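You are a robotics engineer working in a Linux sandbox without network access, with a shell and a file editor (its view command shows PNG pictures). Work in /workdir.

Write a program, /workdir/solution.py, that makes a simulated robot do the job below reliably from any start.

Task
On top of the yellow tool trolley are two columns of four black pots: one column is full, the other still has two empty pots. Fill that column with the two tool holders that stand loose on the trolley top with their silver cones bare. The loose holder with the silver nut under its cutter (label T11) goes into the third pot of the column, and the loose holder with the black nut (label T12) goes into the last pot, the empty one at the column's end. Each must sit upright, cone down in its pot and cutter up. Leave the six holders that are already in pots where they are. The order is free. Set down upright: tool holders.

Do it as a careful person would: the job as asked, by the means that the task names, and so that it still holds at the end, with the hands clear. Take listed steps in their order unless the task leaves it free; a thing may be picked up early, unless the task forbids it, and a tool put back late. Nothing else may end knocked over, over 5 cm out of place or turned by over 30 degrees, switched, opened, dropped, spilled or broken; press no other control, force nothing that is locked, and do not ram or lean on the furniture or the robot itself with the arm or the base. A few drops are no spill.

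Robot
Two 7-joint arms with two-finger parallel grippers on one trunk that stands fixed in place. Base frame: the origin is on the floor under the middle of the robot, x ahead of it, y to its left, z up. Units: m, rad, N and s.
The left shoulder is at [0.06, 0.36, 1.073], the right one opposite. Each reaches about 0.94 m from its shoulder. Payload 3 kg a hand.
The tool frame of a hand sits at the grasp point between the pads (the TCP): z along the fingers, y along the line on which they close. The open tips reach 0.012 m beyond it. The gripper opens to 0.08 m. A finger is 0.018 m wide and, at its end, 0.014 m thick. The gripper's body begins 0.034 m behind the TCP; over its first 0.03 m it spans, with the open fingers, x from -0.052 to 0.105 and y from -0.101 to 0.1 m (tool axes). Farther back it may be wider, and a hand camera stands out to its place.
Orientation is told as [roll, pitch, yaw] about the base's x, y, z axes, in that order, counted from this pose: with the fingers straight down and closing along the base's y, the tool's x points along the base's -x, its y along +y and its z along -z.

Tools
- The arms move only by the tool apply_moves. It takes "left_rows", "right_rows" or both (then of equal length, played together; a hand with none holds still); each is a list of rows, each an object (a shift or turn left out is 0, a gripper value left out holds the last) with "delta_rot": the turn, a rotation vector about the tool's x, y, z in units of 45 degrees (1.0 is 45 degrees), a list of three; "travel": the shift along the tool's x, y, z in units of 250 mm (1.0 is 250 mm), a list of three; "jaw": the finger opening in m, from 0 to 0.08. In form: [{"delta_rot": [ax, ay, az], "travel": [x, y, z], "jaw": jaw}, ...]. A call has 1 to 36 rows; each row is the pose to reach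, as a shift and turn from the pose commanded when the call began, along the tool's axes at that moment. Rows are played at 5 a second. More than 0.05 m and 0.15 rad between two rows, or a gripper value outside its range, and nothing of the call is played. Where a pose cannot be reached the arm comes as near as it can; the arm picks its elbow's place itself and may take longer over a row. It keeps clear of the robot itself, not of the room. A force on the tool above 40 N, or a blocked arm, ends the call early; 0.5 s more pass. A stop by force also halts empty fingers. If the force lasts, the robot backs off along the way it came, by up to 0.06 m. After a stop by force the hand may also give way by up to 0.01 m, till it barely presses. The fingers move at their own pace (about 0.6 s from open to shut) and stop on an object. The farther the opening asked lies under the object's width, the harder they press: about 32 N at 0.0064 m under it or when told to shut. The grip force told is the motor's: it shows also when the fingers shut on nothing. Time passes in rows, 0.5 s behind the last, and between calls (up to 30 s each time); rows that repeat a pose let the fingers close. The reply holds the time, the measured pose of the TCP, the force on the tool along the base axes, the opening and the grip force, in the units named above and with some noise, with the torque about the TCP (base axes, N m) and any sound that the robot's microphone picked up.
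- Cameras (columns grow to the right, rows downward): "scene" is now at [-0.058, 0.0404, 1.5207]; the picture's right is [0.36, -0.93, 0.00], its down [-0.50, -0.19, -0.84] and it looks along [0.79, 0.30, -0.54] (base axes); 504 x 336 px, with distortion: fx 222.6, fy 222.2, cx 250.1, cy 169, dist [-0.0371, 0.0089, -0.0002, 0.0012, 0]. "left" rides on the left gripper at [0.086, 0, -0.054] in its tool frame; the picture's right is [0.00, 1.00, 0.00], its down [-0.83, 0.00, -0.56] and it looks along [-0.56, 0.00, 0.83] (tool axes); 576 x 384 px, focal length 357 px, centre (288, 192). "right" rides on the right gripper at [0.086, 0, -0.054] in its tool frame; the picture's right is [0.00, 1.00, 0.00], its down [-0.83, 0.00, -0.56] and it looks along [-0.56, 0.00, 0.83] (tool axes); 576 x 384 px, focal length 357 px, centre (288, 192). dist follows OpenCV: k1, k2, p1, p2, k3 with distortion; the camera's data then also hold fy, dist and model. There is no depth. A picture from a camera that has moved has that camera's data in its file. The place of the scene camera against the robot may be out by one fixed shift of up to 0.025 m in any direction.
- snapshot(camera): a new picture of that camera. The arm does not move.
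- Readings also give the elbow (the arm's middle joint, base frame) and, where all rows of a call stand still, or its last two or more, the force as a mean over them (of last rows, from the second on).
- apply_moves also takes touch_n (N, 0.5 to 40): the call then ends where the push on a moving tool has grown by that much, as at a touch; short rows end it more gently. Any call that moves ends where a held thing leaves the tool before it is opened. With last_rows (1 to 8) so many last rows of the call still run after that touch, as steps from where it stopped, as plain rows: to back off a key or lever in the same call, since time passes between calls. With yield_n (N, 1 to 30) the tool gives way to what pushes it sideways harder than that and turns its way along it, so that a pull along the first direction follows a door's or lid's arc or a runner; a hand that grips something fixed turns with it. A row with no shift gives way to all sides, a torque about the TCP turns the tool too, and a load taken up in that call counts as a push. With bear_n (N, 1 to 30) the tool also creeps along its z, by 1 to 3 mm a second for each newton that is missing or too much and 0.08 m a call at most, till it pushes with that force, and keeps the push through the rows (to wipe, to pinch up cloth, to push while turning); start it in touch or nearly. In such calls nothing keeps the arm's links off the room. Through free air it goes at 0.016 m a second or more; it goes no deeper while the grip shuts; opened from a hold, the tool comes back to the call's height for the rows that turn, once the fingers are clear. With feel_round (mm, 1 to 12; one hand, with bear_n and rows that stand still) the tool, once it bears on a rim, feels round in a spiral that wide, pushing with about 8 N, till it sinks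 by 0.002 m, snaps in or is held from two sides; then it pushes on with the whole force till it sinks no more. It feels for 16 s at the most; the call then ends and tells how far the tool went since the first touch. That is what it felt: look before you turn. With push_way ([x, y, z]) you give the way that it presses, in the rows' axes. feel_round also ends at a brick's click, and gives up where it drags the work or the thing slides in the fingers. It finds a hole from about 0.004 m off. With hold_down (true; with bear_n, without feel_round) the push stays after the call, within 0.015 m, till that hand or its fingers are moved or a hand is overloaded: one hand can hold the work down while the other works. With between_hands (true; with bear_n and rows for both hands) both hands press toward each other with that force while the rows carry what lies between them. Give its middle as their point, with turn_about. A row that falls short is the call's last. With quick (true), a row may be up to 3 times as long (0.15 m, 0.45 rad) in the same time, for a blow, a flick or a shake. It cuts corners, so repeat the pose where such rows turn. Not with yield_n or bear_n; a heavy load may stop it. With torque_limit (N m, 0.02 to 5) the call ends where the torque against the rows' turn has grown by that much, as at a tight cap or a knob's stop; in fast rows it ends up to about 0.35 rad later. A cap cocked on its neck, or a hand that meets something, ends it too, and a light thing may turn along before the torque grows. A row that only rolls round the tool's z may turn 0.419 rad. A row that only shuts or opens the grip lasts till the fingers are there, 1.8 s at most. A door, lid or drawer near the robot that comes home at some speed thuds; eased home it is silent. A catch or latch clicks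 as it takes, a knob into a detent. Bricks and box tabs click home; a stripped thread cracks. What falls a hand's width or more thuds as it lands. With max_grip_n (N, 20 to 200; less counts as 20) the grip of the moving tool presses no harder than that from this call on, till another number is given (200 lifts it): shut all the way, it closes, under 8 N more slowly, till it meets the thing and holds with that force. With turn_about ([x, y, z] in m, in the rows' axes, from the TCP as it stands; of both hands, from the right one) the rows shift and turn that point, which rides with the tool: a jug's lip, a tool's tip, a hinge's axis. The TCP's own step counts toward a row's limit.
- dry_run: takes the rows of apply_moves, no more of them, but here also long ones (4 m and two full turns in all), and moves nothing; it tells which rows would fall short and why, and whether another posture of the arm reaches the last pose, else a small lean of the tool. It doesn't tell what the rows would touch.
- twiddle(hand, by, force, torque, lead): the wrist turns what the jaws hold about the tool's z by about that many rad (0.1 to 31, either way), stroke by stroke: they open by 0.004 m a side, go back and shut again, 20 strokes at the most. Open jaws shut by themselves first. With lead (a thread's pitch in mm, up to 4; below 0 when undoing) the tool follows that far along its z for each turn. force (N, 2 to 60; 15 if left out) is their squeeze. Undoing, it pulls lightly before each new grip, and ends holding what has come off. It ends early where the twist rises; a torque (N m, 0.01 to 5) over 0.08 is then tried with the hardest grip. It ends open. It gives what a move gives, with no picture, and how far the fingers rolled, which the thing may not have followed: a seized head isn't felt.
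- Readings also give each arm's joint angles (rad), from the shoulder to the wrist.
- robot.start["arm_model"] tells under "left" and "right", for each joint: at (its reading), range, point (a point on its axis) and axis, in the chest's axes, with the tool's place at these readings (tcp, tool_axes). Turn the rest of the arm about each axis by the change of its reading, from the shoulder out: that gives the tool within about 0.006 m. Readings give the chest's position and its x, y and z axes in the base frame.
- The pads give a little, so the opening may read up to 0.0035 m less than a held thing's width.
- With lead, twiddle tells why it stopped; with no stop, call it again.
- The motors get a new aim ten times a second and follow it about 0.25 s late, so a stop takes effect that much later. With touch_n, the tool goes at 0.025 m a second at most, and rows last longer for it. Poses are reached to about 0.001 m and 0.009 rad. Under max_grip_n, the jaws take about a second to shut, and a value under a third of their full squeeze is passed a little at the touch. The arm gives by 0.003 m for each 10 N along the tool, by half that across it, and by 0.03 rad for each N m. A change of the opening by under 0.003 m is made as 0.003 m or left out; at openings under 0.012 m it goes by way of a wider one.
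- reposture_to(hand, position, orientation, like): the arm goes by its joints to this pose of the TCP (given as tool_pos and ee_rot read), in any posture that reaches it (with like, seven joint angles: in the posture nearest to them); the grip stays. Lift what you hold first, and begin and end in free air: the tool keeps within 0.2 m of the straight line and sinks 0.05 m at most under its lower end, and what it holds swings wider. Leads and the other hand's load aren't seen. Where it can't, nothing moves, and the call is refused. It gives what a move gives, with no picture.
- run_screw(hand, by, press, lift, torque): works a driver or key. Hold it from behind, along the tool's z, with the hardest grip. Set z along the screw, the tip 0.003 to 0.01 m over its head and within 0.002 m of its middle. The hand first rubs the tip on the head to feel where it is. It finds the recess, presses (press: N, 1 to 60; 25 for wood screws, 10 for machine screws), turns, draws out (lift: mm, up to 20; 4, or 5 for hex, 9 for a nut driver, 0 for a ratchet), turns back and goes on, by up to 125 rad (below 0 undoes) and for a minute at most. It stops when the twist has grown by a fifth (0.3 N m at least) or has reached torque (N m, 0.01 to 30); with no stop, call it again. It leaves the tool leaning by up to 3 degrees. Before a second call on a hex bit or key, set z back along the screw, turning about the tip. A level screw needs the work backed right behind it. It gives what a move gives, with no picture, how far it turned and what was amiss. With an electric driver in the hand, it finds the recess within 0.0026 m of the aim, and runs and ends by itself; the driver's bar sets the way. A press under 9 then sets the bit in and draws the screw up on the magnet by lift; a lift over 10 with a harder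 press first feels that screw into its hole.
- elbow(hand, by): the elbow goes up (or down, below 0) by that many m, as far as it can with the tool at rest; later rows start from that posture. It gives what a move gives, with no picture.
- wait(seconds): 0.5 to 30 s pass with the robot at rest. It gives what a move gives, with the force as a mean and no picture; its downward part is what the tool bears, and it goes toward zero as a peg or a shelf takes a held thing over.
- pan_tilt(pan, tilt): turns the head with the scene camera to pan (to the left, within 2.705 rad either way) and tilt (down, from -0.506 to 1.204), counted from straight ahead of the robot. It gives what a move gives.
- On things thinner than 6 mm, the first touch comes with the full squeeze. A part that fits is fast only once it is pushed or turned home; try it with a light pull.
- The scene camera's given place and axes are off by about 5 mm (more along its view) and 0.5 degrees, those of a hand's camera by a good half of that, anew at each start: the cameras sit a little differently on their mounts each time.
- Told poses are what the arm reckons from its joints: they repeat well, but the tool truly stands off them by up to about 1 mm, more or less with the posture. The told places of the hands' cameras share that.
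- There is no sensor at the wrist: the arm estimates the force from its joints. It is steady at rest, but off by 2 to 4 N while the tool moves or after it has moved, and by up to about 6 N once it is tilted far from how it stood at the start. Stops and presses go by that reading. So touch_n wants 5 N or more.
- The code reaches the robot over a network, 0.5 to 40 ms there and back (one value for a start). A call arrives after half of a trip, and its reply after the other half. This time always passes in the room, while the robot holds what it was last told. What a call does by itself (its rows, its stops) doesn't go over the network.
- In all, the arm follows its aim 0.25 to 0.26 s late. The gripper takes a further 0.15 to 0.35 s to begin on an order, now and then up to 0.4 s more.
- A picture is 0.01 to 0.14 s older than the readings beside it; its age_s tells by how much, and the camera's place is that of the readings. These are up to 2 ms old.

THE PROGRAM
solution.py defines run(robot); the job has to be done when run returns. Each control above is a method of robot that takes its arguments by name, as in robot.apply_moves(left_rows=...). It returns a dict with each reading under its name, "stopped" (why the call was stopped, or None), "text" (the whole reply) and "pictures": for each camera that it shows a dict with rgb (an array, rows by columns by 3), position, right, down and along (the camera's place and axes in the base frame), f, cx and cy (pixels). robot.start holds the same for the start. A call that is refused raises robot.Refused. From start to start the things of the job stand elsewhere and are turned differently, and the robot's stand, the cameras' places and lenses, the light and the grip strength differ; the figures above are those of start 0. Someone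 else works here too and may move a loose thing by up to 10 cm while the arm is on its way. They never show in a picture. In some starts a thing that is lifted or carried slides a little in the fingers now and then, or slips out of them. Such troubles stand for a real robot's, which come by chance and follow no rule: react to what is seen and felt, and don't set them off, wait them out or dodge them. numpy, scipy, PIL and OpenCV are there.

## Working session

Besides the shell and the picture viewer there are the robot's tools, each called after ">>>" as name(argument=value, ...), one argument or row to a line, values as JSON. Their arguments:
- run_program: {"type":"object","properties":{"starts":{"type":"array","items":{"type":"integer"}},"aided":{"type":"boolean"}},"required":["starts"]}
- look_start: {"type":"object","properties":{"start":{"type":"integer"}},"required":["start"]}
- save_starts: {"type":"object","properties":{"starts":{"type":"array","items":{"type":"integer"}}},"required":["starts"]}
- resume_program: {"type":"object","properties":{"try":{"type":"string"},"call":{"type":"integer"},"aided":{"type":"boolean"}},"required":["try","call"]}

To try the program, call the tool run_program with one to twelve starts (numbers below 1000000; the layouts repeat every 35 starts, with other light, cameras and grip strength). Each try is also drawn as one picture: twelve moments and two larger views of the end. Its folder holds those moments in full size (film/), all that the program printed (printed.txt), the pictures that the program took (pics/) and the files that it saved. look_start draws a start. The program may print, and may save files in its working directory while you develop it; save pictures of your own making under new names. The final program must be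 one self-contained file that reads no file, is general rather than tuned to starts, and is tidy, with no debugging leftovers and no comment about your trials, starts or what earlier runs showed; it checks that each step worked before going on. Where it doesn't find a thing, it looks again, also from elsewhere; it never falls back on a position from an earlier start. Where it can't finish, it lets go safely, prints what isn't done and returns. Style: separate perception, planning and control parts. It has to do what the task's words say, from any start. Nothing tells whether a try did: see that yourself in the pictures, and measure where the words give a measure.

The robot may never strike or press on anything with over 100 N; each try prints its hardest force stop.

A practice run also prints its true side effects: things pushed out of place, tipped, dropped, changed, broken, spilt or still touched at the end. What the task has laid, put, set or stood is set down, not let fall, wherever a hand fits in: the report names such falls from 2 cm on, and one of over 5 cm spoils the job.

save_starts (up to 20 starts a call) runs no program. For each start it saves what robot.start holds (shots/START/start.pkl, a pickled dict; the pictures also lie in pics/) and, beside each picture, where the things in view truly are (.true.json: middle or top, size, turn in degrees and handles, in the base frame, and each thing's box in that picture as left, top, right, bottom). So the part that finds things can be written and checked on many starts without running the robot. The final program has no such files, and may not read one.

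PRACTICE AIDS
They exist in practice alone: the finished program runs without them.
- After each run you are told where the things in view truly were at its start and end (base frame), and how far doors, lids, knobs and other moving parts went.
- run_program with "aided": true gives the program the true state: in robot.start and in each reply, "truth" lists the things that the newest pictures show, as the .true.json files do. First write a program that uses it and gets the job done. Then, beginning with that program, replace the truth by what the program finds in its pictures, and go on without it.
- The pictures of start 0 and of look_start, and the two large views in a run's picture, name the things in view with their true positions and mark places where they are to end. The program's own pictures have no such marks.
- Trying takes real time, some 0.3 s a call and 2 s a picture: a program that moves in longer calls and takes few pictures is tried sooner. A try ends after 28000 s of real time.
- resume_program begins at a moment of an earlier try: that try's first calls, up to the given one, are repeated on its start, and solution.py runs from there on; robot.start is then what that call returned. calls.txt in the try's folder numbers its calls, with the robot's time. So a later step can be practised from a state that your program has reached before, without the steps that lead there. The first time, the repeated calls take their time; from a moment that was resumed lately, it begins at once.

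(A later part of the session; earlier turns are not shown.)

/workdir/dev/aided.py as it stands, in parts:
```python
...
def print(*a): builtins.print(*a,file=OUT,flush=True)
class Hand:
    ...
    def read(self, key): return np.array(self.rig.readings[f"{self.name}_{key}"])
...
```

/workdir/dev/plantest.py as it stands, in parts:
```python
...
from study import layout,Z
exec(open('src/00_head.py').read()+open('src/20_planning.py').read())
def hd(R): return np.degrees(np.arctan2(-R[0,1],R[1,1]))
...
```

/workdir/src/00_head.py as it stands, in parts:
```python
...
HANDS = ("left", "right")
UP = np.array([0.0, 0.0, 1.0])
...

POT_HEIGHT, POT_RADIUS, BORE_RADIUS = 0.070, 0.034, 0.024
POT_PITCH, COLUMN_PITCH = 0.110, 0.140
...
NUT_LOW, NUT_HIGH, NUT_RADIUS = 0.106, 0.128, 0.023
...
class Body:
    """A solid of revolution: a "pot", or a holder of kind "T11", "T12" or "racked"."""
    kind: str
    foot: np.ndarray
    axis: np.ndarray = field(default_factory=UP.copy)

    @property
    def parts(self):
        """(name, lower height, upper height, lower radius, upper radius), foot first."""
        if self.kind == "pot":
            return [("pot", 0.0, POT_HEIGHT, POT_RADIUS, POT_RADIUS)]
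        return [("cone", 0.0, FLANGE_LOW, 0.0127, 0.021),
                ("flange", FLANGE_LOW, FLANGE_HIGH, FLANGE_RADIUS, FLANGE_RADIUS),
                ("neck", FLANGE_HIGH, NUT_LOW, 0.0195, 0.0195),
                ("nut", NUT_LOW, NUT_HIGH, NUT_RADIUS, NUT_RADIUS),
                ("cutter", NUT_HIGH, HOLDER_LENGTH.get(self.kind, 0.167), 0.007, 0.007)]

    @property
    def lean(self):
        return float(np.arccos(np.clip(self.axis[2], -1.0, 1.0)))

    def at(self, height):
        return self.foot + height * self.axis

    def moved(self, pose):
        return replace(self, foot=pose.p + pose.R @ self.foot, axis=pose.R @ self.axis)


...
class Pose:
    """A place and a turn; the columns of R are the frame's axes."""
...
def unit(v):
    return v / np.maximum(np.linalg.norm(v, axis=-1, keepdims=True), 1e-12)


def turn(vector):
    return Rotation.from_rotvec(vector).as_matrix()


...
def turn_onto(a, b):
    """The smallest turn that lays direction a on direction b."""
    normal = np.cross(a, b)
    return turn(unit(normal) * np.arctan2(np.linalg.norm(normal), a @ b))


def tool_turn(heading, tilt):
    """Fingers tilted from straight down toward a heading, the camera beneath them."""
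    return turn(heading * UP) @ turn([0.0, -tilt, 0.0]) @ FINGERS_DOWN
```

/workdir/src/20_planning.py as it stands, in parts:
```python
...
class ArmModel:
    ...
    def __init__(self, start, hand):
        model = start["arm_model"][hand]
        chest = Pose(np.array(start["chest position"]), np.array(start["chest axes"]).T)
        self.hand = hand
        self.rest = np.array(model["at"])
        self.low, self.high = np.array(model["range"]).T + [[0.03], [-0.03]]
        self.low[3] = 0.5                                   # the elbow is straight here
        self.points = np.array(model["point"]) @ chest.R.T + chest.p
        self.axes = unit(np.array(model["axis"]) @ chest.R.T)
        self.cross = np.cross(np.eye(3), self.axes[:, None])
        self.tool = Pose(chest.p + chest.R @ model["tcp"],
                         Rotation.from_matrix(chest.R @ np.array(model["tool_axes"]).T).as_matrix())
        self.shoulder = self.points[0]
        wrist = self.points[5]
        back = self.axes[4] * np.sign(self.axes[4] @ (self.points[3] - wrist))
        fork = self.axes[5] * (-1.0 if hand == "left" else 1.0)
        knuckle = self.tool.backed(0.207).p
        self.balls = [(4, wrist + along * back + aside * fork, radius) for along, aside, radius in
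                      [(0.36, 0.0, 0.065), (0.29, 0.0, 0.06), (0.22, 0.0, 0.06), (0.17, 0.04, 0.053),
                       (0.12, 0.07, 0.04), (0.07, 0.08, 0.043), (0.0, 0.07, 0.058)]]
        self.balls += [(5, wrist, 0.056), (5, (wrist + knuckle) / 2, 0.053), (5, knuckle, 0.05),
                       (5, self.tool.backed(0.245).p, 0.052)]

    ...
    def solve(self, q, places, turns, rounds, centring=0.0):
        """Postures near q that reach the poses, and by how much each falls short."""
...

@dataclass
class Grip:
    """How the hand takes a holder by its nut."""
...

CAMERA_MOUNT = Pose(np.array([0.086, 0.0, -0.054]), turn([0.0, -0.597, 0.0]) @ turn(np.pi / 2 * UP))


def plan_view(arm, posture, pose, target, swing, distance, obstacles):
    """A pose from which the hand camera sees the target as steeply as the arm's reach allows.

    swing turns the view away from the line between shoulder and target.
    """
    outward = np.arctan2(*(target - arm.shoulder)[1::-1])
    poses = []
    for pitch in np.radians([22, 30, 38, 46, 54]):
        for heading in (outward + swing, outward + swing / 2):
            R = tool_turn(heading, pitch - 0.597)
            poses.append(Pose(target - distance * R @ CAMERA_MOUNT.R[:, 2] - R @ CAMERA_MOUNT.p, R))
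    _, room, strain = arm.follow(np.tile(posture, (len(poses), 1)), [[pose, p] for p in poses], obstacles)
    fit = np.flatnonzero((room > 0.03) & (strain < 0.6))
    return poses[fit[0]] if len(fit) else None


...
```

View /workdir/dev/m.png

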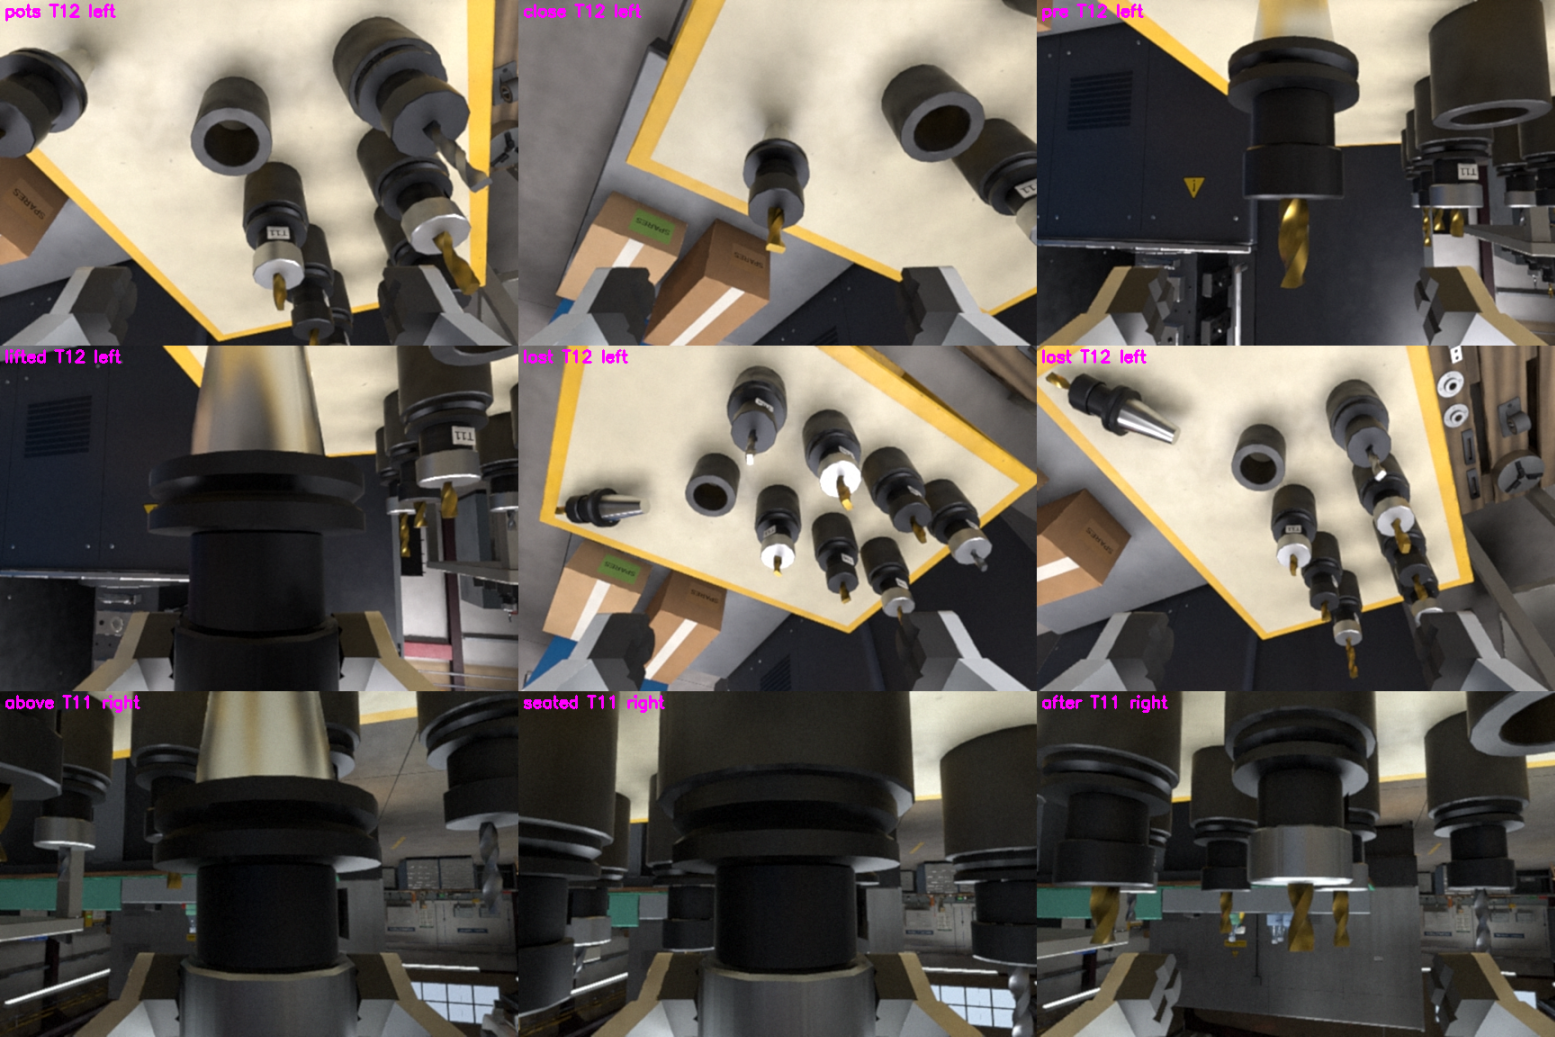

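```bash
cd /workdir
python3 - <<'E'
s=open('src/00_head.py').read()
s=s.replace('''POT_HEIGHT, POT_RADIUS, BORE_RADIUS''','''TROLLEY_HEIGHT, TROLLEY_SIZE = 0.78, np.array([0.69, 0.50])
POT_HEIGHT, POT_RADIUS, BORE_RADIUS''')
s=s.replace("@dataclass\nclass Body:","@dataclass(eq=False)\nclass Body:")
s=s.replace('''    axis: np.ndarray = field(default_factory=UP.copy)
''','''    axis: np.ndarray = field(default_factory=UP.copy)
    seated: bool = False
''')
s=s.replace('''def tool_turn(''','''def level_axes(heading):
    """Two horizontal unit vectors, as rows: along a heading and to its left."""
    return turn(heading * UP).T[:2]


def tool_turn(''')
s=s.rstrip('\n')+'''


CAMERA_SLANT = 0.597
CAMERA_MOUNT = Pose(np.array([0.086, 0.0, -0.054]), turn([0.0, -CAMERA_SLANT, 0.0]) @ turn(np.pi / 2 * UP))


'''
open('src/00_head.py','w').write(s)
s=open('src/20_planning.py').read()
s=s.replace('''CAMERA_MOUNT = Pose(np.array([0.086, 0.0, -0.054]), turn([0.0, -0.597, 0.0]) @ turn(np.pi / 2 * UP))


''','').replace('pitch - 0.597','pitch - CAMERA_SLANT')
open('src/20_planning.py','w').write(s)
E
cat > src/10_perception.py <<'E'
# ======================================================================================
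# Perception
# ======================================================================================

# What a pixel is expected to show, from darkest to brightest.
FINGER, UNKNOWN, BORE, BLACK, BLACK_FACE, SILVER, TOP = -2, -1, 0, 1, 2, 3, 4
CIRCLE = np.exp(2j * np.pi * np.arange(48) / 48)
CELL = 0.004
MOUNT_DOUBT = np.array([0.003, 0.003, 0.004, 0.005, 0.005, 0.005])
PICTURE_DOUBT = np.array([0.0005, 0.0005, 0.0005, 0.0015, 0.0015, 0.0015])


class View:
    """A picture with its camera. mount holds the camera's error, shared by all its pictures."""

    def __init__(self, picture, mount, opening=None):
        self.picture, self.mount, self.error = picture, mount, np.zeros(6)
        self.rgb = np.asarray(picture["rgb"], np.float32)
        self.gray = cv2.GaussianBlur(self.rgb[..., :2].mean(2), (0, 0), 0.7)
        axes = np.array([picture[name] for name in ("right", "down", "along")]).T
        self.told = Pose(np.array(picture["position"]), Rotation.from_matrix(axes).as_matrix())
        self.fingers = np.zeros(self.gray.shape, np.uint8)
        self.edges = {}
        for side in () if opening is None else (-1, 1):
            corners = np.array([[x, side * (opening / 2 + y), z] for x in (-0.016, 0.016)
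                                for y, z in [(-0.006, 0.016), (0.02, 0.016), (0.04, -0.03), (-0.006, -0.03)]])
            fill(self.fingers, self._pixels((corners - CAMERA_MOUNT.p) @ CAMERA_MOUNT.R), 1)

    @property
    def pose(self):
        error = self.mount + self.error
        return Pose(self.told.p + self.told.R @ error[:3], self.told.R @ turn(error[3:]))

    def _pixels(self, local):
        depth = np.maximum(local[..., 2], 1e-3)
        x, y = local[..., 0] / depth, local[..., 1] / depth
        if "dist" in self.picture:
            k1, k2, p1, p2, k3 = self.picture["dist"]
            r = np.minimum(x * x + y * y, 4.0)
            gain = 1 + r * (k1 + r * (k2 + r * k3))
            x, y = (x * gain + 2 * p1 * x * y + p2 * (r + 2 * x * x),
                    y * gain + 2 * p2 * x * y + p1 * (r + 2 * y * y))
        f = self.picture["f"]
        return np.stack([self.picture["cx"] + f * x, self.picture["cy"] + self.picture.get("fy", f) * y], -1) - 0.5

    def project(self, points):
        """Pixels (column, row) and depths of points."""
        pose = self.pose
        local = (points - pose.p) @ pose.R
        return self._pixels(local), local[..., 2]

    def sample(self, image, points, outside=0.0):
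        return look_up(image, self.project(points)[0], outside)


def look_up(image, pixels, outside=0.0, order=1):
    return ndimage.map_coordinates(image, np.moveaxis(pixels[..., ::-1], -1, 0), order=order, cval=outside)


def fill(image, pixels, value):
    outline = cv2.convexHull(np.round(np.clip(pixels, -4000, 4000) * 16).astype(np.int32))
    cv2.fillConvexPoly(image, outline, int(value), shift=4)


def across(axis):
    """Two unit vectors, as rows, square to an axis and to each other."""
    return turn_onto(UP, axis).T[:2]


def ring(body, height, radius):
    return body.at(height) + radius * np.stack([CIRCLE.real, CIRCLE.imag], 1) @ across(body.axis)


def visible_parts(body):
    return [part for part in body.parts if not (body.seated and part[0] == "cone")]


def shades(body, part):
    """The shade of a part's side and of its ends."""
    if part == "cone" or (part == "nut" and body.kind == "T11"):
        return SILVER, SILVER
    if part == "cutter" or (part == "nut" and body.kind != "T12"):
        return UNKNOWN, UNKNOWN
    return BLACK, BLACK_FACE


def render(view, outline, bodies):
    """Per pixel, the expected shade and the number of the body seen there (-1 for none)."""
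    shade = np.full(view.gray.shape, UNKNOWN, np.int16)
    owner = np.full(view.gray.shape, -1, np.int16)
    corners = np.concatenate([np.linspace(a, b, 60) for a, b in zip(outline, np.roll(outline, 1, 0))])
    pixels, depth = view.project(corners)
    if (depth > 0.05).sum() > 2:
        fill(shade, pixels[depth > 0.05], TOP)
    eye = view.pose.p
    parts = [(number, body, part) for number, body in enumerate(bodies) for part in visible_parts(body)]
    parts.sort(key=lambda item: -np.linalg.norm(item[1].at((item[2][1] + item[2][2]) / 2) - eye))
    for number, body, (name, low, high, r_low, r_high) in parts:
        pixels, depth = view.project(np.vstack([ring(body, low, r_low), ring(body, high, r_high)]))
        if depth.min() < 0.02:
            continue
        side, end = shades(body, name)
        fill(owner, pixels, number)
        fill(shade, pixels, side)
        if (eye - body.foot) @ body.axis > high:
            fill(shade, pixels[len(CIRCLE):], end)
            if name == "pot":
                fill(shade, view.project(ring(body, high, BORE_RADIUS))[0], BORE)
    shade[view.fingers > 0] = FINGER
    return shade, owner


def contours(body, eye):
    """Points on a body's rims and flanks: (points, tangents, outward directions)."""
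    found = []
    rims = [(POT_HEIGHT, BORE_RADIUS)] if body.kind == "pot" else []
    aside = eye - body.foot - ((eye - body.foot) @ body.axis) * body.axis
    for name, low, high, r_low, r_high in visible_parts(body):
        if name == "cutter":
            continue
        rims += [(low, r_low), (high, r_high)] if name != "neck" else []
        heights = np.linspace(low, high, int((high - low) / 0.004) + 2)[1:-1]
        radii = np.interp(heights, [low, high], [r_low, r_high])
        cos = np.clip(radii / max(np.linalg.norm(aside), 1e-6), 0.0, 1.0)[:, None]
        for side in (-1, 1):
            out = cos * unit(aside) + side * np.sqrt(1 - cos ** 2) * np.cross(body.axis, unit(aside))
            slope = body.axis + out * (r_high - r_low) / (high - low)
            found.append((body.foot + np.outer(heights, body.axis) + radii[:, None] * out, slope))
    for height, radius in rims:
        points = ring(body, height, radius)
        found.append((points, np.cross(body.axis, unit(points - body.at(height)))))
    return [np.vstack(column) for column in zip(*found)]


@dataclass
class Edges:
    """Contour points of one body (about its foot, in its own axes) and where a picture shows them."""
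    points: np.ndarray
    normals: np.ndarray
    pixels: np.ndarray
    expected: int


def body_frame(body):
    return Pose(body.foot, turn_onto(UP, body.axis))


def match_edges(view, outline, bodies, reach):
    """Search, within reach of each visible contour, for the step in brightness that it should make."""
    shade, owner = render(view, outline, bodies)
    steps = np.linspace(-1.0, 1.0, 33)
    matches = {}
    for number, body in enumerate(bodies):
        points, tangents = contours(body, view.pose.p)
        pixels, depth = view.project(points)
        normals = unit(view.project(points + 1e-4 * tangents)[0] - pixels)[:, ::-1] * [1, -1]
        sides = pixels + np.multiply.outer([-2.5, -1.2, 1.2, 2.5], normals)
        far_a, a, b, far_b = look_up(shade, sides, FINGER, order=0)
        mine = (look_up(owner, sides[1:3], -1, order=0) == number).any(0)
        use = mine & (depth > 0.03) & (a == far_a) & (b == far_b) & (np.minimum(a, b) >= BORE)
        use &= (np.abs(a - b) >= 2) & in_front(view, points, body)
        if not use.any():
            continue
        points, pixels, normals, rise = points[use], pixels[use], normals[use], np.sign(b - a)[use]
        span = np.clip(view.picture["f"] * reach / depth[use], 2.5, 30.0)[:, None] * steps
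        line = pixels[:, None] + span[..., None] * normals[:, None]
        before, after = (look_up(view.gray, line + side * normals[:, None], np.nan) for side in (-0.8, 0.8))
        step = np.nan_to_num((after - before) * rise[:, None])
        best = np.argmax(step * (1.0 - 0.4 * steps ** 2), 1)
        rows, best = np.arange(len(best)), np.clip(best, 1, len(steps) - 2)
        for _ in range(3):
            best = np.clip(best + np.argmax([step[rows, best + k] for k in (-1, 0, 1)], 0) - 1, 1, len(steps) - 2)
        left, peak, right = (step[rows, best + k] for k in (-1, 0, 1))
        good = (peak >= np.maximum(left, right)) & (peak > 4.0 + 0.08 * np.nan_to_num(before + after)[rows, best] / 2)
        offset = span[rows, best] + (span[:, 1] - span[:, 0]) * 0.5 * (right - left) / np.maximum(2 * peak - left - right, 1e-6)
        frame = body_frame(body)
        matches[body] = Edges(((points - frame.p) @ frame.R)[good], normals[good],
                              (pixels + offset[:, None] * normals)[good], len(points))
    return matches


def in_front(view, points, body):
    """Which of a body's contour points the body itself doesn't hide."""
    rays = unit(view.pose.p - points)
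    probes = points[:, None] + np.arange(0.004, 0.09, 0.004)[:, None] * rays[:, None] - body.foot
    height = probes @ body.axis
    radial = np.linalg.norm(probes - height[..., None] * body.axis, axis=-1)
    free = np.ones(len(points), bool)
    for _, low, high, r_low, r_high in visible_parts(body):
        inside = radial < np.interp(height, [low, high], [r_low, r_high]) - 0.0007
        free &= ~(inside & (height > low + 0.0003) & (height < high - 0.0003)).any(1)
    return free


def edge_misses(view, body, edges):
    """For a body's matched edges: the points, how far off they are and the doubt, both in pixels."""
    frame = body_frame(body)
    points = frame.p + edges.points @ frame.R.T
    pixels, depth = view.project(points)
    return points, ((edges.pixels - pixels) * edges.normals).sum(1), np.hypot(0.5, 0.0004 * view.picture["f"] / depth)


def support(views, body):
    """The share of a body's expected edges that the pictures show, and how many were expected."""
    expected = found = 0
    for view in views:
        if body in view.edges:
            _, miss, doubt = edge_misses(view, body, view.edges[body])
            expected += view.edges[body].expected
            found += (np.abs(miss) < 2 * doubt).sum()
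    return found / max(expected, 1), expected


@dataclass
class Freedom:
    """Ways in which bodies may move together in a fit: rows of (shift, turn), each as long as its doubt."""
    bodies: list
    ways: np.ndarray
    pivot: np.ndarray
    spent: np.ndarray = 0.0


def adjust(views, freedoms, softness, calibrate):
    """One robust least-squares step that lays the bodies' contours on their matched edges.

    It also corrects each picture's own small error and, with calibrate, the cameras' mounts.
    """
    mounts = list({id(view.mount): view.mount for view in views}.values()) if calibrate else []
    errors = [(view.error, PICTURE_DOUBT) for view in views] + [(mount, MOUNT_DOUBT) for mount in mounts]
    starts = 6 * len(errors) + np.cumsum([0] + [len(freedom.ways) for freedom in freedoms])
    normal = np.eye(starts[-1])
    pull = -np.concatenate([error / doubt for error, doubt in errors]
                           + [freedom.spent + np.zeros(len(freedom.ways)) for freedom in freedoms])
    for view in views:
        pose = view.pose
        for body, edges in view.edges.items():
            points, miss, doubt = edge_misses(view, body, edges)
            local = (points - pose.p) @ pose.R
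            slope = np.column_stack([edges.normals, -(edges.normals * local[:, :2]).sum(1) / local[:, 2]])
            slope *= view.picture["f"] / local[:, 2:]
            rates = np.zeros((len(miss), starts[-1]))
            for k, (error, error_doubt) in enumerate(errors):
                if error is view.error or error is view.mount:
                    rates[:, 6 * k:6 * k + 6] = -np.hstack([slope, np.cross(local, slope)]) * error_doubt
            slope = slope @ pose.R.T
            for freedom, start in zip(freedoms, starts):
                if body in freedom.bodies:
                    lever = np.cross(points - freedom.pivot, slope)
                    rates[:, start:start + len(freedom.ways)] = np.hstack([slope, lever]) @ freedom.ways.T
            weight = 0.25 / doubt ** 2 / (1 + (miss / (softness * doubt)) ** 2) ** 2
            normal += rates.T @ (rates * weight[:, None])
            pull += rates.T @ (miss * weight)
    step = np.linalg.solve(normal, pull)
    for k, (error, doubt) in enumerate(errors):
        error += step[6 * k:6 * k + 6] * doubt
    for freedom, start in zip(freedoms, starts):
        amounts = step[start:start + len(freedom.ways)]
        freedom.spent = freedom.spent + amounts
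        shift, spin = np.split(amounts @ freedom.ways, 2)
        for body in freedom.bodies:
            body.foot = freedom.pivot + shift + turn(spin) @ (body.foot - freedom.pivot)
            body.axis = turn(spin) @ body.axis
        freedom.pivot = freedom.pivot + shift


def free(bodies, doubts, pivot=None):
    """A Freedom along and about the base's axes, with these six doubts; 0 locks a way."""
    return Freedom(bodies, np.diag(doubts)[np.nonzero(doubts)], bodies[0].foot if pivot is None else pivot)


@dataclass
class Trolley:
    """The trolley's top: its middle and the heading of its long side."""
    middle: np.ndarray
    heading: float

    @property
    def outline(self):
        corners = np.array([[1, 1], [1, -1], [-1, -1], [-1, 1]]) * TROLLEY_SIZE / 2
        return self.middle + corners @ level_axes(self.heading)

    def inset(self, points):
        """How far inside the top's edge points lie."""
        return (TROLLEY_SIZE / 2 - np.abs((points - self.middle) @ level_axes(self.heading).T)).min(-1)


def floor_plan(middle, half, cell):
    """A square grid of points round a middle."""
    ticks = np.arange(-half, half + cell / 2, cell)
    return middle + np.stack(np.meshgrid(ticks, ticks, [0.0], indexing="ij"), -1)[:, :, 0]


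def find_trolley(views, middle, half):
    """The pale top with its yellow edge, within half of a middle; or None."""
    cell = half / 90
    plan = floor_plan(middle, half, cell)
    yellow, pale, seen = np.zeros((3,) + plan.shape[:2], np.float32)
    for view in views:
        red, green, blue = np.moveaxis(view.rgb, -1, 0) + 1.0
        is_yellow = (blue < 0.55 * green) & (green > 0.66 * red) & (green < 1.05 * red) & (red > 90)
        is_pale = (blue > 0.55 * green) & (green > 0.85 * red) & (red > 130)
        clear = (view.fingers == 0).astype(np.float32)
        yellow += view.sample(is_yellow * clear, plan)
        pale += view.sample(is_pale * clear, plan)
        seen += view.sample(clear, plan)
    yellow, pale = (ndimage.gaussian_filter(share / np.maximum(seen, 1.0), 0.7) for share in (yellow, pale))
    stencil = floor_plan(np.zeros(3), cell * int(0.45 / cell), cell)
    best = (0.0, None)
    for heading in np.radians(np.arange(0.0, 180.0, 1.5)):
        inset = Trolley(np.zeros(3), heading).inset(stencil)
        edge, inner = ((inset > 0) & (inset < 0.018)).astype(np.float32), (inset > 0.018).astype(np.float32)
        score = (cv2.filter2D(yellow, -1, edge / edge.sum(), borderType=cv2.BORDER_CONSTANT)
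                 * cv2.filter2D(pale - yellow, -1, inner / inner.sum(), borderType=cv2.BORDER_CONSTANT))
        at = np.unravel_index(np.argmax(score), score.shape)
        if score[at] > best[0]:
            best = (score[at], Trolley(plan[at], heading))
    return best[1] if best[0] > 0.08 else None


def top_brightness(view, shade):
    return np.percentile(view.gray[shade == TOP], 75) if (shade == TOP).any() else 200.0


class Votes:
    """Per point of the space over the trolley, how far the pictures speak for something black there."""
    HEIGHTS = np.arange(0.0, 0.13, 0.008)

    def __init__(self, views, trolley, known):
        self.plan = floor_plan(trolley.middle, 0.46, CELL)
        space = self.plan + self.HEIGHTS[:, None, None, None] * UP
        self.inset = trolley.inset(self.plan)
        self.votes, count = np.zeros((2,) + space.shape[:3], np.float32)
        for view in views:
            shade, owner = render(view, trolley.outline, known)
            dark = np.clip((0.55 - view.gray / top_brightness(view, shade)) / 0.1, -1.0, 1.0)
            on_top = ndimage.binary_erosion(shade == TOP, iterations=2)
            vote = np.where(on_top, dark, np.minimum(dark, 0.3 * dark))
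            vote[(owner >= 0) | (shade == FINGER)] = 0.0
            pixels = view.project(space)[0]
            self.votes += look_up(vote, pixels, order=0)
            count += look_up(np.where(on_top, 1.0, 0.3), pixels, 0.3, order=0)
        self.votes /= np.maximum(count, 0.6 * len(views))

    def summed(self, offsets, layers=None):
        """For each cell, the mean vote at these offsets from it."""
        layers = self.votes if layers is None else layers
        cells = np.round(offsets / [CELL, CELL, self.HEIGHTS[1]]).astype(int)
        return sum(np.roll(layers[min(max(k, 0), len(layers) - 1)], (-i, -j), (0, 1)) for i, j, k in cells) / len(cells)

    def of_body(self, body, names):
        """For each cell, the vote for the named parts of a body whose foot is offset from it."""
        rings = [ring(body, height, radius - 0.003)[::4]
                 for name, low, high, radius, _ in body.parts if name in names
                 for height in np.linspace(low + 0.004, high - 0.004, 3)]
        return self.summed(np.vstack(rings))

    def peak(self, scores, inset):
        at = np.unravel_index(np.argmax(np.where(self.inset > inset, scores, -1.0)), scores.shape)
        return scores[at], self.plan[at]


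def find_pots(views, trolley):
    """The eight pots as two columns of four, or None."""
    votes = Votes(views, trolley, [])
    single = votes.of_body(Body("pot", np.zeros(3)), ["pot"])[None]
    pattern = np.array([[(row - 1.5) * POT_PITCH, side * COLUMN_PITCH] for side in (-0.5, 0.5) for row in range(4)])
    layouts = [pattern @ level_axes(heading) for heading in np.radians(np.arange(0.0, 180.0, 1.0))]
    score, middle, layout = max(((*votes.peak(votes.summed(layout, single), 0.08), layout) for layout in layouts),
                                key=lambda found: found[0])
    return [Body("pot", middle + offset) for offset in layout] if score > 0.35 else None


def openness(views, pot):
    """How plainly the pictures show a pot's dark bore within its paler rim: near 1 if empty."""
    shares = []
    for view in views:
        inner, outer = (view.sample(np.where(view.fingers, np.nan, view.gray), ring(pot, POT_HEIGHT, radius), np.nan)
                        for radius in (BORE_RADIUS - 0.0025, BORE_RADIUS + 0.004))
        seen = np.isfinite(inner + outer)
        if seen.mean() > 0.7:
            shares.append(np.mean(outer[seen] > 1.25 * inner[seen] + 3.0))
    return max(shares, default=0.0)


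def nut_brightness(views, trolley, holder, others):
    """The brightness of a holder's nut against the trolley top: high if silver."""
    ratios = []
    for view in views:
        shade, owner = render(view, trolley.outline, [replace(holder, kind="racked")] + others)
        nut = np.zeros(shade.shape, np.uint8)
        fill(nut, view.project(np.vstack([ring(holder, h, NUT_RADIUS - 0.002) for h in (NUT_LOW + 0.002, NUT_HIGH)]))[0], 1)
        ratios.append(view.gray[(nut > 0) & (owner == 0) & (shade == UNKNOWN)] / top_brightness(view, shade))
    ratios = np.concatenate(ratios)
    return float(np.median(ratios)) if len(ratios) > 20 else np.nan


E
cat > dev/pt0.py <<'E'
import sys,pickle,time,glob; sys.path.insert(0,'dev')
from study import layout,Z
exec(''.join(open(f'src/{n}.py').read() for n in ['00_head','10_perception']))
def mk(e,mounts): return View(e['pic'],mounts[e['cam']],None if e['cam']=='scene' else e['readings'][e['cam']+'_gripper_width'])
for s in [0,1,2,4,6,8,13,16]:
    log=pickle.load(open(f'runs/006_start{s}/log.pkl','rb')); pots,loose,full,u,v=layout(s)
    mounts={c:np.zeros(6) for c in ('scene','left','right')}
    t0=time.time()
    tr=find_trolley([mk(log[0],mounts)],np.array([0.8,0,TROLLEY_HEIGHT]),0.9)
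    vs=[mk(e,mounts) for e in log if e['tag']=='survey']
    tr2=find_trolley(vs,tr.middle,0.5); t1=time.time()
    ps=find_pots(vs,tr2); t2=time.time()
    allp=np.array(pots+full)
    err=lambda: max(np.linalg.norm(allp-p.foot[:2],axis=1).min() for p in ps)*1e3
    print(s,len(vs),(tr.middle[:2]-pots[0]).round(3),np.array([u,v])@(tr2.middle[:2]-pots[0]).round(3),np.degrees([tr.heading,tr2.heading]),'pot err %.1f'%err(),'t %.1f %.1f'%(t1-t0,t2-t1))
    rack=[Body('racked',p.foot+.005*UP,seated=True) for p in ps]
    fr=[free(ps+rack,[.02,.02,.01,0,0,.05],ps[1].foot)]
    for reach,soft in [(.009,6),(.005,3),(.003,2)]:
        for w in vs: w.edges=match_edges(w,tr2.outline,ps+rack,reach)
        for _ in range(2): adjust(vs,fr,soft,True)
    print('   err %.1f'%err(),'z %.4f'%ps[0].foot[2],'open',[round(openness(vs,p),2) for p in sorted(ps,key=lambda p:np.linalg.norm(allp-p.foot[:2],axis=1).argmin())],'t %.1f'%(time.time()-t2))
E
export OMP_NUM_THREADS=1; python3 dev/pt0.py
```

```text
0 4 [ 0.006 -0.011] [-8.48528137e-03 -6.64245895e-19] [46.5 45. ] pot err 7.3 t 1.4 0.3
   err 1.4 z 0.7827 open [np.float64(0.98), np.float64(1.0), np.float64(0.35), np.float64(0.38), np.float64(0.17), np.float64(0.31), np.float64(0.44), np.float64(0.12)] t 0.4
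1 4 [-0.023  0.01 ] [-0.005 -0.001] [178.5   0. ] pot err 2.4 t 1.3 0.3
   err 1.5 z 0.7837 open [np.float64(1.0), np.float64(1.0), np.float64(0.44), np.float64(0.33), np.float64(0.38), np.float64(0.46), np.float64(0.33), np.float64(0.4)] t 0.4
2 4 [-0.011  0.001] [-0.00070711  0.00070711] [45. 45.] pot err 2.9 t 1.3 0.3
   err 1.8 z 0.7789 open [np.float64(1.0), np.float64(1.0), np.float64(0.42), np.float64(0.29), np.float64(0.17), np.float64(0.35), np.float64(0.4), np.float64(0.25)] t 0.4
4 4 [-0.019 -0.011] [-0.00282843  0.00565685] [45. 45.] pot err 5.5 t 1.3 0.3
   err 2.0 z 0.7780 open [np.float64(1.0), np.float64(1.0), np.float64(0.4), np.float64(0.25), np.float64(0.12), np.float64(0.35), np.float64(0.35), np.float64(0.35)] t 0.4
6 4 [-0.01 -0.03] [-0.00282843  0.00141421] [45. 45.] pot err 1.4 t 1.4 0.3
   err 1.5 z 0.7829 open [np.float64(1.0), np.float64(1.0), np.float64(0.5), np.float64(0.35), np.float64(0.21), np.float64(0.33), np.float64(0.27), np.float64(0.21)] t 0.4
8 4 [-0.009  0.01 ] [ 0.003 -0.001] [178.5   0. ] pot err 2.6 t 1.3 0.3
   err 0.9 z 0.7819 open [np.float64(1.0), np.float64(1.0), np.float64(0.52), np.float64(0.37), np.float64(0.29), np.float64(0.5), np.float64(0.56), np.float64(0.48)] t 0.4
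13 4 [0.002 0.015] [-2.82842712e-03  1.49135153e-19] [135. 135.] pot err 4.6 t 1.3 0.3
   err 1.6 z 0.7804 open [np.float64(1.0), np.float64(1.0), np.float64(0.38), np.float64(0.44), np.float64(0.21), np.float64(0.21), np.float64(0.4), np.float64(0.54)] t 0.4
16 4 [-0.01   0.009] [ 0.00070711 -0.00212132] [45. 45.] pot err 4.3 t 1.3 0.3
   err 1.2 z 0.7823 open [np.float64(1.0), np.float64(1.0), np.float64(0.38), np.float64(0.54), np.float64(0.19), np.float64(0.38), np.float64(0.35), np.float64(0.23)] t 0.4
```

```bash
cd /workdir; cat > dev/calib.py <<'E'
import sys,pickle,time,glob; sys.path.insert(0,'dev')
from study import layout,Z
exec(''.join(open(f'src/{n}.py').read() for n in ['00_head','10_perception']))
def mk(e,mounts): return View(e['pic'],mounts[e['cam']],None if e['cam']=='scene' else e['readings'][e['cam']+'_gripper_width'])
def group(body,p):
    h=p[2]; r=np.hypot(p[0],p[1])
    if body.kind=='pot':
        return 'bore' if r<0.028 else 'pot_lo' if h<1e-4 else 'pot_hi' if h>POT_HEIGHT-1e-4 else 'pot_side'
    for name,lo,hi,_,rr in body.parts:
        if lo-1e-4<h<hi+1e-4 and abs(r-np.interp(h,[lo,hi],[_,rr]))<2e-4:
            return name+('_lo' if h<lo+1e-4 else '_hi' if h>hi-1e-4 else '_side')
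G=['bore']+[a+b for a in('pot','cone','flange','neck','nut') for b in('_lo','_hi','_side')]
NS=2*len(G)+1; H=np.eye(NS)/0.003**2; H[-1,-1]=1; g=np.zeros(NS); cnt=np.zeros(len(G))
for s in [0,1,2,4,6,8,13,16]:
    log=pickle.load(open(f'runs/006_start{s}/log.pkl','rb')); pots,loose,full,u,v=layout(s)
    mounts={c:np.zeros(6) for c in ('scene','left','right')}
    tr=Trolley(np.array([*pots[0],Z]),np.arctan2(u[1],u[0]))
    ps=[Body('pot',np.array([*p,Z])) for p in pots+full]; rack=[Body('racked',p.foot+.005*UP,seated=True) for p in ps[2:]]
    L=[Body('T11',np.array([*loose[0],Z])),Body('T12',np.array([*loose[1],Z]))]
    es=[]
    for e in log[1:]:
        if e['tag'].startswith('gripped'): break
        es.append(e)
    vs=[mk(e,mounts) for e in es]
    fr=[free(ps+rack,[.0003,.0003,0,0,0,0])]+[free([l],[.0003,.0003,0,0,0,0]) for l in L]
    for reach,soft in [(.009,6),(.005,3),(.003,2),(.002,2)]:
        for w in vs: w.edges=match_edges(w,tr.outline,ps+rack+L,reach)
        for _ in range(2): adjust(vs,fr,soft,True)
    print(s,[(m[:3]*1e3).round(1).tolist()+np.degrees(m[3:]).round(2).tolist() for m in (mounts['left'],mounts['right'])],[round(float(support(vs,l)[0]),2) for l in L+ps[:2]])
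    errors=[(w.error,PICTURE_DOUBT) for w in vs]+[(mounts[c],MOUNT_DOUBT) for c in HANDS]
    n=6*len(errors); A=np.zeros((n+NS,n+NS)); b=np.zeros(n+NS); A[:n,:n]=np.eye(n); b[:n]=-np.concatenate([e/d for e,d in errors])
    for view in vs:
        pose=view.pose
        for body,edges in view.edges.items():
            points,miss,doubt=edge_misses(view,body,edges)
            local=(points-pose.p)@pose.R
            slope=np.column_stack([edges.normals,-(edges.normals*local[:,:2]).sum(1)/local[:,2]])*view.picture['f']/local[:,2:]
            J=np.zeros((len(miss),n+NS))
            for k,(error,d) in enumerate(errors):
                if error is view.error or error is view.mount: J[:,6*k:6*k+6]=-np.hstack([slope,np.cross(local,slope)])*d
            slope=slope@pose.R.T
            pol=np.sign(look_up(view.gray,edges.pixels+edges.normals)-look_up(view.gray,edges.pixels-edges.normals))
            for i,p in enumerate(edges.points):
                k=G.index(group(body,p)); cnt[k]+=1
                J[i,n+2*k]=slope[i]@unit(p*[1,1,0]); J[i,n+2*k+1]=slope[i,2]
            J[:,-1]=pol
            w=1/doubt**2/(1+(miss/(3*doubt))**2)**2
            A+=J.T@(J*w[:,None]); b+=J.T@(miss*w)
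    X=np.linalg.solve(A[:n,:n],np.c_[A[:n,n:],b[:n]])
    H+=A[n:,n:]-A[n:,:n]@X[:,:-1]; g+=b[n:]-A[n:,:n]@X[:,-1]
    if s==int(sys.argv[1]):
        ims=[]
        for w in (vs[0],vs[2],vs[-3],vs[-2]):
            im=cv2.resize(w.rgb[:,:,::-1].astype(np.uint8),None,fx=1.4,fy=1.4)
            for body,e in w.edges.items():
                _,miss,d=edge_misses(w,body,e)
                for p,m,dd in zip(e.pixels,miss,d): cv2.circle(im,tuple(int(round(x)) for x in (p+.5)*1.4-.5),1,(0,255,0) if abs(m)<2*dd else (0,0,255),-1)
            ims.append(im)
        cv2.imwrite('dev/m.png',np.vstack([np.hstack(ims[:2]),np.hstack(ims[2:])]))
x=np.linalg.solve(H,g); sd=np.sqrt(np.diag(np.linalg.inv(H)))
for k,nm in enumerate(G): print(nm,int(cnt[k]),'dr %.2f+-%.2f dh %.2f+-%.2f'%(x[2*k]*1e3,sd[2*k]*1e3,x[2*k+1]*1e3,sd[2*k+1]*1e3))
print('pixel bias toward bright',x[-1])
E
export OMP_NUM_THREADS=1; python3 dev/calib.py 1
```

```text
0 [[1.3, -2.0, 3.7, 0.14, -0.28, 0.11], [-4.8, -3.4, 1.8, 0.25, 0.29, 0.11]] [1.0, 0.99, 0.81, 0.75]
1 [[1.1, -0.8, 2.3, 0.36, 0.07, 0.06], [-2.8, 2.9, 5.2, 0.36, -0.18, 0.15]] [0.93, 0.98, 0.8, 0.79]
2 [[1.6, 1.9, -0.4, 0.28, 0.11, -0.16], [-0.3, 0.6, -1.6, -0.03, -0.08, 0.33]] [0.95, 0.98, 0.82, 0.76]
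4 [[-0.6, 2.1, 0.1, 0.06, -0.3, 0.16], [-1.6, 0.9, -3.2, 0.07, -0.28, -0.25]] [0.97, 0.99, 0.89, 0.78]
6 [[1.6, -0.5, 5.7, 0.03, 0.03, 0.23], [-1.5, 0.1, 3.5, -0.0, -0.32, -0.28]] [0.96, 1.0, 0.78, 0.71]
8 [[1.0, -0.7, 1.2, 0.07, -0.1, -0.15], [-2.2, 3.7, 5.7, -0.23, -0.09, -0.3]] [0.97, 0.99, 0.81, 0.82]
13 [[0.7, -0.4, -2.5, 0.29, 0.15, 0.21], [-0.7, 0.9, 0.6, 0.41, -0.07, 0.68]] [0.96, 0.98, 0.84, 0.84]
16 [[2.0, -3.0, 3.9, 0.26, -0.16, -0.07], [-3.6, -2.1, -2.6, 0.14, 0.22, 0.1]] [0.99, 0.98, 0.84, 0.78]
bore 4260 dr 0.31+-0.02 dh -0.05+-0.19
pot_lo 6807 dr 1.34+-0.03 dh 2.46+-0.19
pot_hi 2794 dr 1.56+-0.03 dh -0.43+-0.20
pot_side 8351 dr 1.38+-0.02 dh -0.11+-3.00
cone_lo 83 dr 0.09+-0.26 dh -0.27+-1.13
cone_hi 0 dr 0.00+-3.00 dh 0.00+-3.00
cone_side 124 dr 0.24+-0.39 dh -0.04+-2.98
flange_lo 1994 dr 0.13+-0.03 dh 0.36+-0.18
flange_hi 2677 dr 0.36+-0.03 dh -0.29+-0.20
flange_side 856 dr 0.21+-0.03 dh 0.04+-3.00
neck_lo 0 dr 0.00+-3.00 dh 0.00+-3.00
neck_hi 0 dr 0.00+-3.00 dh 0.00+-3.00
neck_side 9 dr 0.24+-0.17 dh 0.00+-3.00
nut_lo 748 dr 0.10+-0.05 dh 0.68+-0.20
nut_hi 637 dr 0.41+-0.04 dh -0.69+-0.22
nut_side 154 dr 0.40+-0.05 dh -0.02+-3.00
pixel bias toward bright -0.23291607346514331
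```

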